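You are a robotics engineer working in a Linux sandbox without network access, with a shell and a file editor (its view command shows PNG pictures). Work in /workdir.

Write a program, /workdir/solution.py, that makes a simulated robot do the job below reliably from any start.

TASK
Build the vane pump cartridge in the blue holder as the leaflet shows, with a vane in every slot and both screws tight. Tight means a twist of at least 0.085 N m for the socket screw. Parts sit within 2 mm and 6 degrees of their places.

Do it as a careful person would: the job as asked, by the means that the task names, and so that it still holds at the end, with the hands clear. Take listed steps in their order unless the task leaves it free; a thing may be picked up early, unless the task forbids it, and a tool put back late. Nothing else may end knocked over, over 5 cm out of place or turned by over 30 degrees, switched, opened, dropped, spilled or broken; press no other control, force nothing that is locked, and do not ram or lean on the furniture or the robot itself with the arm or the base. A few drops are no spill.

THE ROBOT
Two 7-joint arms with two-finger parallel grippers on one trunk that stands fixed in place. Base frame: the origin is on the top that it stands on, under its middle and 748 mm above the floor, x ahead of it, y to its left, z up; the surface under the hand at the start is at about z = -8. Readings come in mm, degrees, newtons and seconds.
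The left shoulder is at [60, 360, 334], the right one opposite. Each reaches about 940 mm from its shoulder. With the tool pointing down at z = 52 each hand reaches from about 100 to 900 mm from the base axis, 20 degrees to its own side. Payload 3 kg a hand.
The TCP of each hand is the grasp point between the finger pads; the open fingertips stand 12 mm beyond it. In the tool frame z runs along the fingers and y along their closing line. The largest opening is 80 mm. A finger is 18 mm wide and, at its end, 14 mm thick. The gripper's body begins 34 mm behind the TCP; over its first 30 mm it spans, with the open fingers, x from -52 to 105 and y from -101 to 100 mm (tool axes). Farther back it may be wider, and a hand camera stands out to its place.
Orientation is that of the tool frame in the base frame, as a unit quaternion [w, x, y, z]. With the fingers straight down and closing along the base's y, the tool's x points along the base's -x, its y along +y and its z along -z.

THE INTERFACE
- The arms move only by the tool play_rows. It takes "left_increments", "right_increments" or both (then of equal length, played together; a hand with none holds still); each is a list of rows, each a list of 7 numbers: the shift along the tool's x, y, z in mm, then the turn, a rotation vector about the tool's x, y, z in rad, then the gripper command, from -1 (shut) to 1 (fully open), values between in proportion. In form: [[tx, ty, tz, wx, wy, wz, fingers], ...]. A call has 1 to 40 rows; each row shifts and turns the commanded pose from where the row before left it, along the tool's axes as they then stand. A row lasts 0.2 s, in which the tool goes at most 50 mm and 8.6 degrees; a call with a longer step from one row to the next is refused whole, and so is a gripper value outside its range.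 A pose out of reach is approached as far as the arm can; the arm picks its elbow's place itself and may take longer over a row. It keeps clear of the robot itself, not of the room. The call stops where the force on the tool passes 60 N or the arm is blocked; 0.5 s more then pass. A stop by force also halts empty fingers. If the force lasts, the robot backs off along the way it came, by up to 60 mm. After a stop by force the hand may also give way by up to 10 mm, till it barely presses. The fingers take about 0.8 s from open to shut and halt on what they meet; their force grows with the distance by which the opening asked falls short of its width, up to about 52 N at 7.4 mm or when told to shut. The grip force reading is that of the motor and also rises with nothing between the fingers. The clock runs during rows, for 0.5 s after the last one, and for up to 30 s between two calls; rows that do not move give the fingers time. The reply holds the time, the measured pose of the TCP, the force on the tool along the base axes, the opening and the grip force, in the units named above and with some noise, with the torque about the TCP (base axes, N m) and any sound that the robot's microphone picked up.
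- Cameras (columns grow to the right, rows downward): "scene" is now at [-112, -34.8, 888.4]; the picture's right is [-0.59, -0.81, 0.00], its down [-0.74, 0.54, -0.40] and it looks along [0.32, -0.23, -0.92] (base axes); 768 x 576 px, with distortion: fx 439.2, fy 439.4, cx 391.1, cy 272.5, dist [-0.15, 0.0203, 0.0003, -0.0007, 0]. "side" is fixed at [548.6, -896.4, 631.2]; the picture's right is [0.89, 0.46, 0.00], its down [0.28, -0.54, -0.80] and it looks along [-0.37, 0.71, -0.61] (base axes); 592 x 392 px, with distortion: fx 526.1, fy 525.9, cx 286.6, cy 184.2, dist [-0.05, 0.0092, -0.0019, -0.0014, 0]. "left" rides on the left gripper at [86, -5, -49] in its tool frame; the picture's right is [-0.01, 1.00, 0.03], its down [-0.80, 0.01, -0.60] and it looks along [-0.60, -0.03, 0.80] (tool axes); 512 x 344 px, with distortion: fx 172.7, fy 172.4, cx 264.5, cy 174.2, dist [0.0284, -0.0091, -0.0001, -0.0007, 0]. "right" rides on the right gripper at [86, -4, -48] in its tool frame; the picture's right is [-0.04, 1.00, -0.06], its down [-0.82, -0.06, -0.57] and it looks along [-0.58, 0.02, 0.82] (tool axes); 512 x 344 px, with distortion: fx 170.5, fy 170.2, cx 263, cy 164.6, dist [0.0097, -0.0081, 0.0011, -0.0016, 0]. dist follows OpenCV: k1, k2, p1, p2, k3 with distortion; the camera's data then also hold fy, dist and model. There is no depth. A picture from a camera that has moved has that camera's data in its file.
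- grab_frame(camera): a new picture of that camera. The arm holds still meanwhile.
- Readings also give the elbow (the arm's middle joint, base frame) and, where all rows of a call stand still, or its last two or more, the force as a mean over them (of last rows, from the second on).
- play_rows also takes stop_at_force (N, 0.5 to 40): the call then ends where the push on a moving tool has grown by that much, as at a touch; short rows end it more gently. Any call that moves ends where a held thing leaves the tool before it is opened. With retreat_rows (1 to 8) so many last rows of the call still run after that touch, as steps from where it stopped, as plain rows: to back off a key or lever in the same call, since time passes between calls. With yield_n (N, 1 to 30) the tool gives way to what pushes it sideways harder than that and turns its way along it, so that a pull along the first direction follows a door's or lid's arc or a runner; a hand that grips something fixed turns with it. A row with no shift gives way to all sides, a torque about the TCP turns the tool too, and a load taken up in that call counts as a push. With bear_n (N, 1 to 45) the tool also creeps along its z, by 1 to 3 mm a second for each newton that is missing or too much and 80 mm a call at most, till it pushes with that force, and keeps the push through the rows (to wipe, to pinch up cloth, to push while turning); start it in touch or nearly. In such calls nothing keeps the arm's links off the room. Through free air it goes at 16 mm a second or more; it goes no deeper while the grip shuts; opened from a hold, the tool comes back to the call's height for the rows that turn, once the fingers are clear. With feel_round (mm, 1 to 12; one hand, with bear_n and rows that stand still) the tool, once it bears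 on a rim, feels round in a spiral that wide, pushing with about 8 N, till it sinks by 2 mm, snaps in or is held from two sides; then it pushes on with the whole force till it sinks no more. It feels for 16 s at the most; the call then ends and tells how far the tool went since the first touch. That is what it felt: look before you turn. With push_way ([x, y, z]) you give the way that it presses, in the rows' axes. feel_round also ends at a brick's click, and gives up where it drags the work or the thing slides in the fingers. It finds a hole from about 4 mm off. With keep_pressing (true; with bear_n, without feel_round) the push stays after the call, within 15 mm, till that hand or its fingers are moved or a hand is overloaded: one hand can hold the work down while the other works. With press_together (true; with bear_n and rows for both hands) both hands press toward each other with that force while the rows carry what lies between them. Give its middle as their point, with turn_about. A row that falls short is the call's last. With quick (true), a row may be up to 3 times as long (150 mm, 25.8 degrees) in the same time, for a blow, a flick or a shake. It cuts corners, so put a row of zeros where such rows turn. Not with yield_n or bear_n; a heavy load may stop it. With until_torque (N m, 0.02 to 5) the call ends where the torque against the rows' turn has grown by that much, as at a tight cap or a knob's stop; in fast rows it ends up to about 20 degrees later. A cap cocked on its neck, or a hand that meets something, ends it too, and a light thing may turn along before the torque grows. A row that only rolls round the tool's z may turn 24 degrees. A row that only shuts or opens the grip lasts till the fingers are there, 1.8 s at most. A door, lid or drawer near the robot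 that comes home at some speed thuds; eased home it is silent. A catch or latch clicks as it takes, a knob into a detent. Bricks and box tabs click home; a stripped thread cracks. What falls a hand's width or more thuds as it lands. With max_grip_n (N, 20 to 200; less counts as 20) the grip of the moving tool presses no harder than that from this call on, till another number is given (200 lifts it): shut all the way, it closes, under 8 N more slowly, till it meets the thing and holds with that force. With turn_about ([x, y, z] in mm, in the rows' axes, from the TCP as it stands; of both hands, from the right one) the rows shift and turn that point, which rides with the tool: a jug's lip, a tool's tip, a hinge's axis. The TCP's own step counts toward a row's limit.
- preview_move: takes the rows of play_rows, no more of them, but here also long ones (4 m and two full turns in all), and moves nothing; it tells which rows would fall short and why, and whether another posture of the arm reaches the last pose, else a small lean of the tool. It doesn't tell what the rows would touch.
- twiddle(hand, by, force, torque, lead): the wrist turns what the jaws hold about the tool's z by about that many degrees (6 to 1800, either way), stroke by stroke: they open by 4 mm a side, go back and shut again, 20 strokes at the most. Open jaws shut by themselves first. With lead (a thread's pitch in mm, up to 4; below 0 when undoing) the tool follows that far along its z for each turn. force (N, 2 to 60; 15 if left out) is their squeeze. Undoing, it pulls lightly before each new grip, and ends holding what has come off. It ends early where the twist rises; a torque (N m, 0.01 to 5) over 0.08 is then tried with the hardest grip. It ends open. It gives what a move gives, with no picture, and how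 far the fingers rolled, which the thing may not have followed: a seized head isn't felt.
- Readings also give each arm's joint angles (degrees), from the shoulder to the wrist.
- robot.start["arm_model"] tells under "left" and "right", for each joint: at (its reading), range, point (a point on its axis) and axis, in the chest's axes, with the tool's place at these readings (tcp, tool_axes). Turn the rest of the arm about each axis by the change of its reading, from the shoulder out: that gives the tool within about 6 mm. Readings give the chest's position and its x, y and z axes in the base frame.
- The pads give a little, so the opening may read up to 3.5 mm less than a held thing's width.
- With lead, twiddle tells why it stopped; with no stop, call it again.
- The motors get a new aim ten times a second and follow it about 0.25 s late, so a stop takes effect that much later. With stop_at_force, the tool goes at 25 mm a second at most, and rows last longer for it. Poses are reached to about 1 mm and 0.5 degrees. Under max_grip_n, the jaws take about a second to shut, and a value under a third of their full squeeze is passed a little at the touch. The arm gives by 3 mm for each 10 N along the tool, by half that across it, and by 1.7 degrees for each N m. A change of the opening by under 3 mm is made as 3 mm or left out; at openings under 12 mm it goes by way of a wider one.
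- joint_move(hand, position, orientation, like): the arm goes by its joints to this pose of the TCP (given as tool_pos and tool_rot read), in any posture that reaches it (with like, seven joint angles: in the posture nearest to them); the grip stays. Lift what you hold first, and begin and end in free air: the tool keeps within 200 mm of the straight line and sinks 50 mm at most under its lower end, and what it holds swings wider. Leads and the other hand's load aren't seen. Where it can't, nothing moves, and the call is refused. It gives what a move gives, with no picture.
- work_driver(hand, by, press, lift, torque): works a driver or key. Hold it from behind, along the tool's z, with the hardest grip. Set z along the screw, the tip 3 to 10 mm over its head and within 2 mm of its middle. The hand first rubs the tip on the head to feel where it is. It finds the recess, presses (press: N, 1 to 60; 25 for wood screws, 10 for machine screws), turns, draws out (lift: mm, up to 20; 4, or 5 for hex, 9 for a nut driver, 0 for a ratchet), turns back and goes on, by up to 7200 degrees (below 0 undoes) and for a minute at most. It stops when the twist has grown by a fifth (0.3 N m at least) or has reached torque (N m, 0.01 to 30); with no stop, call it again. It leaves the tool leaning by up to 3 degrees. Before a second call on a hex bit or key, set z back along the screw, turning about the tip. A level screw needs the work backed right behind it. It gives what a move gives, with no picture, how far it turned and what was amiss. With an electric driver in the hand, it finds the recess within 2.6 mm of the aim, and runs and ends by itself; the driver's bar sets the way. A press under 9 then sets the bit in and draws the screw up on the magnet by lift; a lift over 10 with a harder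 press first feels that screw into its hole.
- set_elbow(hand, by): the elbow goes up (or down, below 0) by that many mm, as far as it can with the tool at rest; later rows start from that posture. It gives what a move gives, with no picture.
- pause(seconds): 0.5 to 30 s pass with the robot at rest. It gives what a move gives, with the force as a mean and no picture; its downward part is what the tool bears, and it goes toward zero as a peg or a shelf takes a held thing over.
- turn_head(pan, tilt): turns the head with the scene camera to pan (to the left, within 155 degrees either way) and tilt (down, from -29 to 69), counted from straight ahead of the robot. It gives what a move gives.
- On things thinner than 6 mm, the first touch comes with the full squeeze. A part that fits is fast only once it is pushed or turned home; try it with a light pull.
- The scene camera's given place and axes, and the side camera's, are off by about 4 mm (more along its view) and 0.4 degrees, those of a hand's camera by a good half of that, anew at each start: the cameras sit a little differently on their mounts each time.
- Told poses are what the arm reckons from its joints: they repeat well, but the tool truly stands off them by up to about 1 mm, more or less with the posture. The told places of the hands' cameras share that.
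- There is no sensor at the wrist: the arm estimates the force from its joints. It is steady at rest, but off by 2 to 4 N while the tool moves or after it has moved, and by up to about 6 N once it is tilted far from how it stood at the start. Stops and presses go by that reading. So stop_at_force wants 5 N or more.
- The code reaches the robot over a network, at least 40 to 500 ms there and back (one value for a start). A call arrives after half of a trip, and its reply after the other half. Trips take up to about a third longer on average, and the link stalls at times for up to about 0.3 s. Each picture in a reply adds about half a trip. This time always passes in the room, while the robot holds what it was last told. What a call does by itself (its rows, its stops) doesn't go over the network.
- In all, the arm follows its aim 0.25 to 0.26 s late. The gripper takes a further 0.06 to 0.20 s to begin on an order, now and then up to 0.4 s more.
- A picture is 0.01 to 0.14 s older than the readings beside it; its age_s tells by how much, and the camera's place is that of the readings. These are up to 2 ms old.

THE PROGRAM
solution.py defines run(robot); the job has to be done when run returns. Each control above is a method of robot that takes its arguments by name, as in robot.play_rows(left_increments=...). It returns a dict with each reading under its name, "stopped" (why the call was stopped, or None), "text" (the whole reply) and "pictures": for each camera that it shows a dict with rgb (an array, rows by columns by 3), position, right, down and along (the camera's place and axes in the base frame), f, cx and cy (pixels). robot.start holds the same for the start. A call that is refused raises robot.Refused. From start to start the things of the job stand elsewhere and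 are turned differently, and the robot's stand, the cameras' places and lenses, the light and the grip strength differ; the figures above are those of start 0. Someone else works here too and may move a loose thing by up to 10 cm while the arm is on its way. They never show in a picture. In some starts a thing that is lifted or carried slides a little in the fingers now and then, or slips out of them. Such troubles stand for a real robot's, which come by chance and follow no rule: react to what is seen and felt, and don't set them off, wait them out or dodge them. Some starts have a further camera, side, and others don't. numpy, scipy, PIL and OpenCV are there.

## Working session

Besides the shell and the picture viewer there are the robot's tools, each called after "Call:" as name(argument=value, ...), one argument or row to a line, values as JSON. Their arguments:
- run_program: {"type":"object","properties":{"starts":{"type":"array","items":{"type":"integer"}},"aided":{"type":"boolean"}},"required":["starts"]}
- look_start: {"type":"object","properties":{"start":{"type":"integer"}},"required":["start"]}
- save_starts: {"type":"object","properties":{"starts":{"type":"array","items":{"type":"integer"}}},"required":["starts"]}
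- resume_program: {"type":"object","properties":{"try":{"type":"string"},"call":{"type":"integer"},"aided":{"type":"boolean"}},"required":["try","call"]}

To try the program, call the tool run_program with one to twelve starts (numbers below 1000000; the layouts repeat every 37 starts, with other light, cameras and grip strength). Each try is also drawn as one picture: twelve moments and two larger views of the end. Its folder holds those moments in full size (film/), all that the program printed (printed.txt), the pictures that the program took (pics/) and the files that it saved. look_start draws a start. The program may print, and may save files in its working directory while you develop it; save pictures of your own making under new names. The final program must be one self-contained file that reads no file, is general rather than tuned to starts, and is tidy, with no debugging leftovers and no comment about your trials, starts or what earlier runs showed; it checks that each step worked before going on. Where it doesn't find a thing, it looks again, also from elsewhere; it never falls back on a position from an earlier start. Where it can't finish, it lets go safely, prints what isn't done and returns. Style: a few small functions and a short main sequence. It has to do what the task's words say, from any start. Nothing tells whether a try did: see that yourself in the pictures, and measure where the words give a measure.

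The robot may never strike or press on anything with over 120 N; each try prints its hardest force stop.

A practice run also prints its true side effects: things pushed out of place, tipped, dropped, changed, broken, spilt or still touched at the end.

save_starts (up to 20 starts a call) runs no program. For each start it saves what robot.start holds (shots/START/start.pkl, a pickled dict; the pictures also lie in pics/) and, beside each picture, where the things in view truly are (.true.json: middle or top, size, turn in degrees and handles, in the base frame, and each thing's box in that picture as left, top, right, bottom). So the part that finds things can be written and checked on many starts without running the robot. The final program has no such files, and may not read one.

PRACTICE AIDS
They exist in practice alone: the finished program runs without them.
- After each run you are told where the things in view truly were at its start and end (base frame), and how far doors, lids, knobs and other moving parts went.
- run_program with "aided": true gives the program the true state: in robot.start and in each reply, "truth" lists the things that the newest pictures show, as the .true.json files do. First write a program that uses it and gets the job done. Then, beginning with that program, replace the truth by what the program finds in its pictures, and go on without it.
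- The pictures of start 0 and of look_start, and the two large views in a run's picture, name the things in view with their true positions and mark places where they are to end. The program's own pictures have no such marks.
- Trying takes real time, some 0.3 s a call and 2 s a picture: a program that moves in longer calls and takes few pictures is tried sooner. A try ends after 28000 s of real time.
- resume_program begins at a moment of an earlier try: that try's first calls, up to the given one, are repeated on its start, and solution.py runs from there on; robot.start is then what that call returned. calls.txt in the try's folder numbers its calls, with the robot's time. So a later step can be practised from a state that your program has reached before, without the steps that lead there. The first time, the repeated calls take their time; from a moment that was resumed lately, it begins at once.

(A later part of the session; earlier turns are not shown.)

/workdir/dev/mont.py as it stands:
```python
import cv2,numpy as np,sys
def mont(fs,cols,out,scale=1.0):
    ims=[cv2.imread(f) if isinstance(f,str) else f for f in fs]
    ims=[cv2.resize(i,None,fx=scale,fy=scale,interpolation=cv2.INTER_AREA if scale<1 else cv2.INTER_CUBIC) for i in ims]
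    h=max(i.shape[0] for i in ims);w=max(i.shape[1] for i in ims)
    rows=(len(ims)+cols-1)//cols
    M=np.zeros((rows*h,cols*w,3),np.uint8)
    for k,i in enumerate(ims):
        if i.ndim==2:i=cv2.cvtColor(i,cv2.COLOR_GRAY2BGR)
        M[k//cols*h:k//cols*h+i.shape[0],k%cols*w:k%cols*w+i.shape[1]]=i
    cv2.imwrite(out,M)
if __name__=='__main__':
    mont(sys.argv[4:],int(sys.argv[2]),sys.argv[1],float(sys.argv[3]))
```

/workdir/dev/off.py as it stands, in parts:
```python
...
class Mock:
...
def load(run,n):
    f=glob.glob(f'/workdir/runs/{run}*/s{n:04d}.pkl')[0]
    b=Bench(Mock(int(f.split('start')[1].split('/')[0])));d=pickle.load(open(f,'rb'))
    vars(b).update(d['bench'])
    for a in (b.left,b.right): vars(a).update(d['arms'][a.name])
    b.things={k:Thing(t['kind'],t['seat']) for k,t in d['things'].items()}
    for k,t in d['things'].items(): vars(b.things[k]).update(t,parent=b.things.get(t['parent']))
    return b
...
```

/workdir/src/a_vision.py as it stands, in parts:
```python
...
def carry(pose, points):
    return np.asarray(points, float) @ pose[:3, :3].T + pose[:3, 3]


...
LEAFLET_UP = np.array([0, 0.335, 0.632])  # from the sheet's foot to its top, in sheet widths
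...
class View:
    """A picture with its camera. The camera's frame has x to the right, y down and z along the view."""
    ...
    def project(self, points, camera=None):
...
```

```bash
cd /workdir && cat out/c1a.txt out/c1b.txt | sort -n | sed -E 's/leaf \[[^]]*\] [0-9]+( \(true[^)]*\))?//; s/\[[^]]*\]//g; s/ +/ /g; s/0\././g; s/\| [a-z]+ /|/g' | cut -c1-100; cat runs/016_start13/pics/005_scene.json | head -c 600
```

```text
 0 |.41 |.56 |.77 -45 |.78 3 0 |.57 4 -4 |.56 3 -2 |.62 3 -0 2+4s
 1 NOLEAF |.48 |.55 |.66 -103 |.74 4 1 |.71 4 1 |.53 3 1 |.57 3 45 7+4s
 2 |.46 |.73 |.68 BAD-177 |.69 BAD17 -0 |.70 BAD16 0 |.48 14 0 |.58 14 -1 1+4s
 3 |.48 |.76 |.78 -44 |.76 8 -2 |.78 14 1 |.60 10 -2 |.67 13 0 1+4s
 4 |.43 |.77 |.75 -119 |.72 11 0 |.67 8 -3 |.52 7 1 |.50 5 5 1+4s
 5 |.39 |.65 |.72 -26 |.68 5 1 |.73 7 -0 |.46 9 1 |.57 9 45 1+4s
 6 NOLEAF |.48 |.77 |.76 -53 |.73 5 1 |.75 4 -3 |.55 5 1 |.70 3 1 6+4s
 7 |.43 |.66 |.77 -21 |.74 8 2 |.77 8 -0 |.62 7 -0 |.62 7 0 1+4s
 8 |.52 |.81 |.81 -45 |.66 5 -2 |.73 4 -1 |.49 4 3 |.46 6 44 1+3s
 9 NOLEAF |.48 |.70 |.79 -34 |.71 4 -1 |.72 2 2 |.65 3 -2 |.73 2 -2 7+4s
10 |.41 |.78 |.68 -105 |.74 4 1 |.72 3 -0 |.51 4 -2 |.59 6 1 1+4s
11 |.49 |.70 |.81 -33 |.69 BAD252 -8 |.66 BAD250 9 |.53 1 -1 |.70 3 1 1+3s
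12 |.45 |.65 |.73 -65 |.79 10 1 |.76 10 -1 |.61 8 -1 |.61 9 -2 1+4s
13 |.47 |.68 |.60 -103 |.71 4 -1 |.68 4 -2 |.54 5 -1 |.74 5 -44 1+4s
14 |.43 |.68 |.76 -31 |.63 7 -2 |.62 8 -2 |.50 7 -1 |.53 6 40 1+4s
15 |.53 |.61 |.81 -42 |.79 11 2 |.82 11 -1 |.54 14 -2 |.65 13 -2 1+4s
16 |.53 |.81 |.72 -92 |.66 5 2 |.73 6 3 |.65 6 -0 |.72 4 -1 1+4s
17 |.57 |.80 |.77 -71 |.79 8 -1 |.76 8 -0 |.64 7 -0 |.71 6 -42 1+4s
18 |.50 |.73 |.71 BAD3 |.72 9 2 |.62 7 2 |.58 7 0 |.60 8 -1 1+4s
19 |.48 |.83 |.71 -110 |.67 2 -1 |.75 2 1 |.57 3 -1 |.74 3 1 1+4s
20 |.40 |.69 |.64 -90 |.74 0 2 |.70 2 0 |.56 1 -2 |.66 1 45 1+4s
21 |.51 |.78 |.71 BAD6 |.75 9 -2 |.63 10 2 |.48 9 2 |.75 10 -43 1+4s
22 |.51 |.41 |.69 -114 |.76 7 -2 |.71 8 -1 |.59 8 -0 |.68 8 -44 1+4s
23 |.45 |.70 |.58 -108 |.53 4 -0 |.61 6 -1 |.50 2 1 |.51 2 1 1+4s
24 |.49 |.69 |.75 -52 |.76 8 -1 |.76 7 -1 |.59 7 -1 |.72 8 -2 1+4s
25 |.55 |.83 |.81 -58 |.75 3 2 |.75 4 -1 |.57 4 -3 |.64 3 1 1+4s
26 |.45 |.79 |.76 -73 |.74 8 -2 |.69 10 2 |.52 9 -0 |.43 9 -45 1+4s
27 |.42 |.62 |.69 -52 |.79 11 1 |.72 11 -2 |.59 11 0 |.63 13 1 1+4s
28 |.43 |.79 |.76 -58 |.63 7 -0 |.65 8 2 |.61 6 -1 |.71 6 -42 1+4s
29 NOLEAF |.46 |.69 |.78 -45 |.79 4 2 |.79 6 0 |.61 4 -1 |.74 3 -1 6+4s
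30 |.54 |.82 |.71 -110 |.70 5 2 |.77 4 2 |.50 4 -2 |.62 4 -44 1+4s
31 |.44 |.77 |.77 -79 |.58 1 2 |.69 2 0 |.54 1 2 |.60 1 -1 1+4s
32 |.42 |.47 |.77 -65 |.75 2 2 |.68 2 -2 |.52 3 2 |.70 3 -5 1+3s
33 |.40 |.66 |.74 -39 |.64 7 -0 |.65 6 2 |.50 5 -2 |.44 6 39 1+4s
34 |.39 |.65 |.73 -7 |.50 BAD151 -21 |.32 BAD134 21 |.56 10 0 |.66 9 2 1+3s
35 |.43 |.75 |.75 -73 |.71 4 2 |.66 3 -1 |.51 2 -2 |.39 4 42 1+4s
36 |.47 |.74 |.69 -89 |.67 4 -1 |.74 4 1 |.56 4 -1 |.67 4 45 1+3s
{"position": [-103.1, -0.0, 884.3], "right": [0.0001, -1.0, 0.0], "down": [-0.9326, -0.0001, -0.3609], "along": [0.3609, 0.0, -0.9326], "f": 480.5, "cx": 361.0, "cy": 302.6, "fy": 480.5, "dist": [-0.1463, 0.032, 0.0013, 0.0009, 0], "model": "radial", "age_s": 0.028}
```

View /workdir/runs/016_start13/pics/005_scene.png

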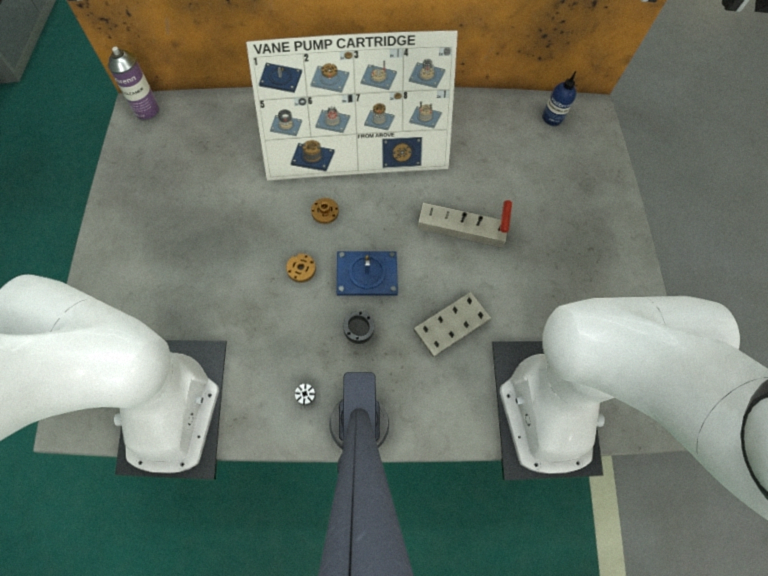

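```bash
cd /workdir/dev && python3 - <<'E'
from off import *
from mont import mont
ims=[]
for n in range(37):
    lf,_=pickle.load(open(f'../shots/{n}/coarse.pkl','rb'))
    if not lf: continue
    p=Mock(n).start['pictures']['scene'];v=View(p)
    vv,u=np.mgrid[0.9:0.3:96j,-0.5:0.5:220j]
    px=v.project(carry(lf[0],lf[1]*(u[...,None]*[1,0,0]+vv[...,None]*LEAFLET_UP))).astype(np.float32)
    ims.append(cv2.remap(p['rgb'][...,::-1].copy(),px[...,0],px[...,1],cv2.INTER_CUBIC))
mont(ims[:30],5,'../out/m.png')
E
```

```text
(no output)
```

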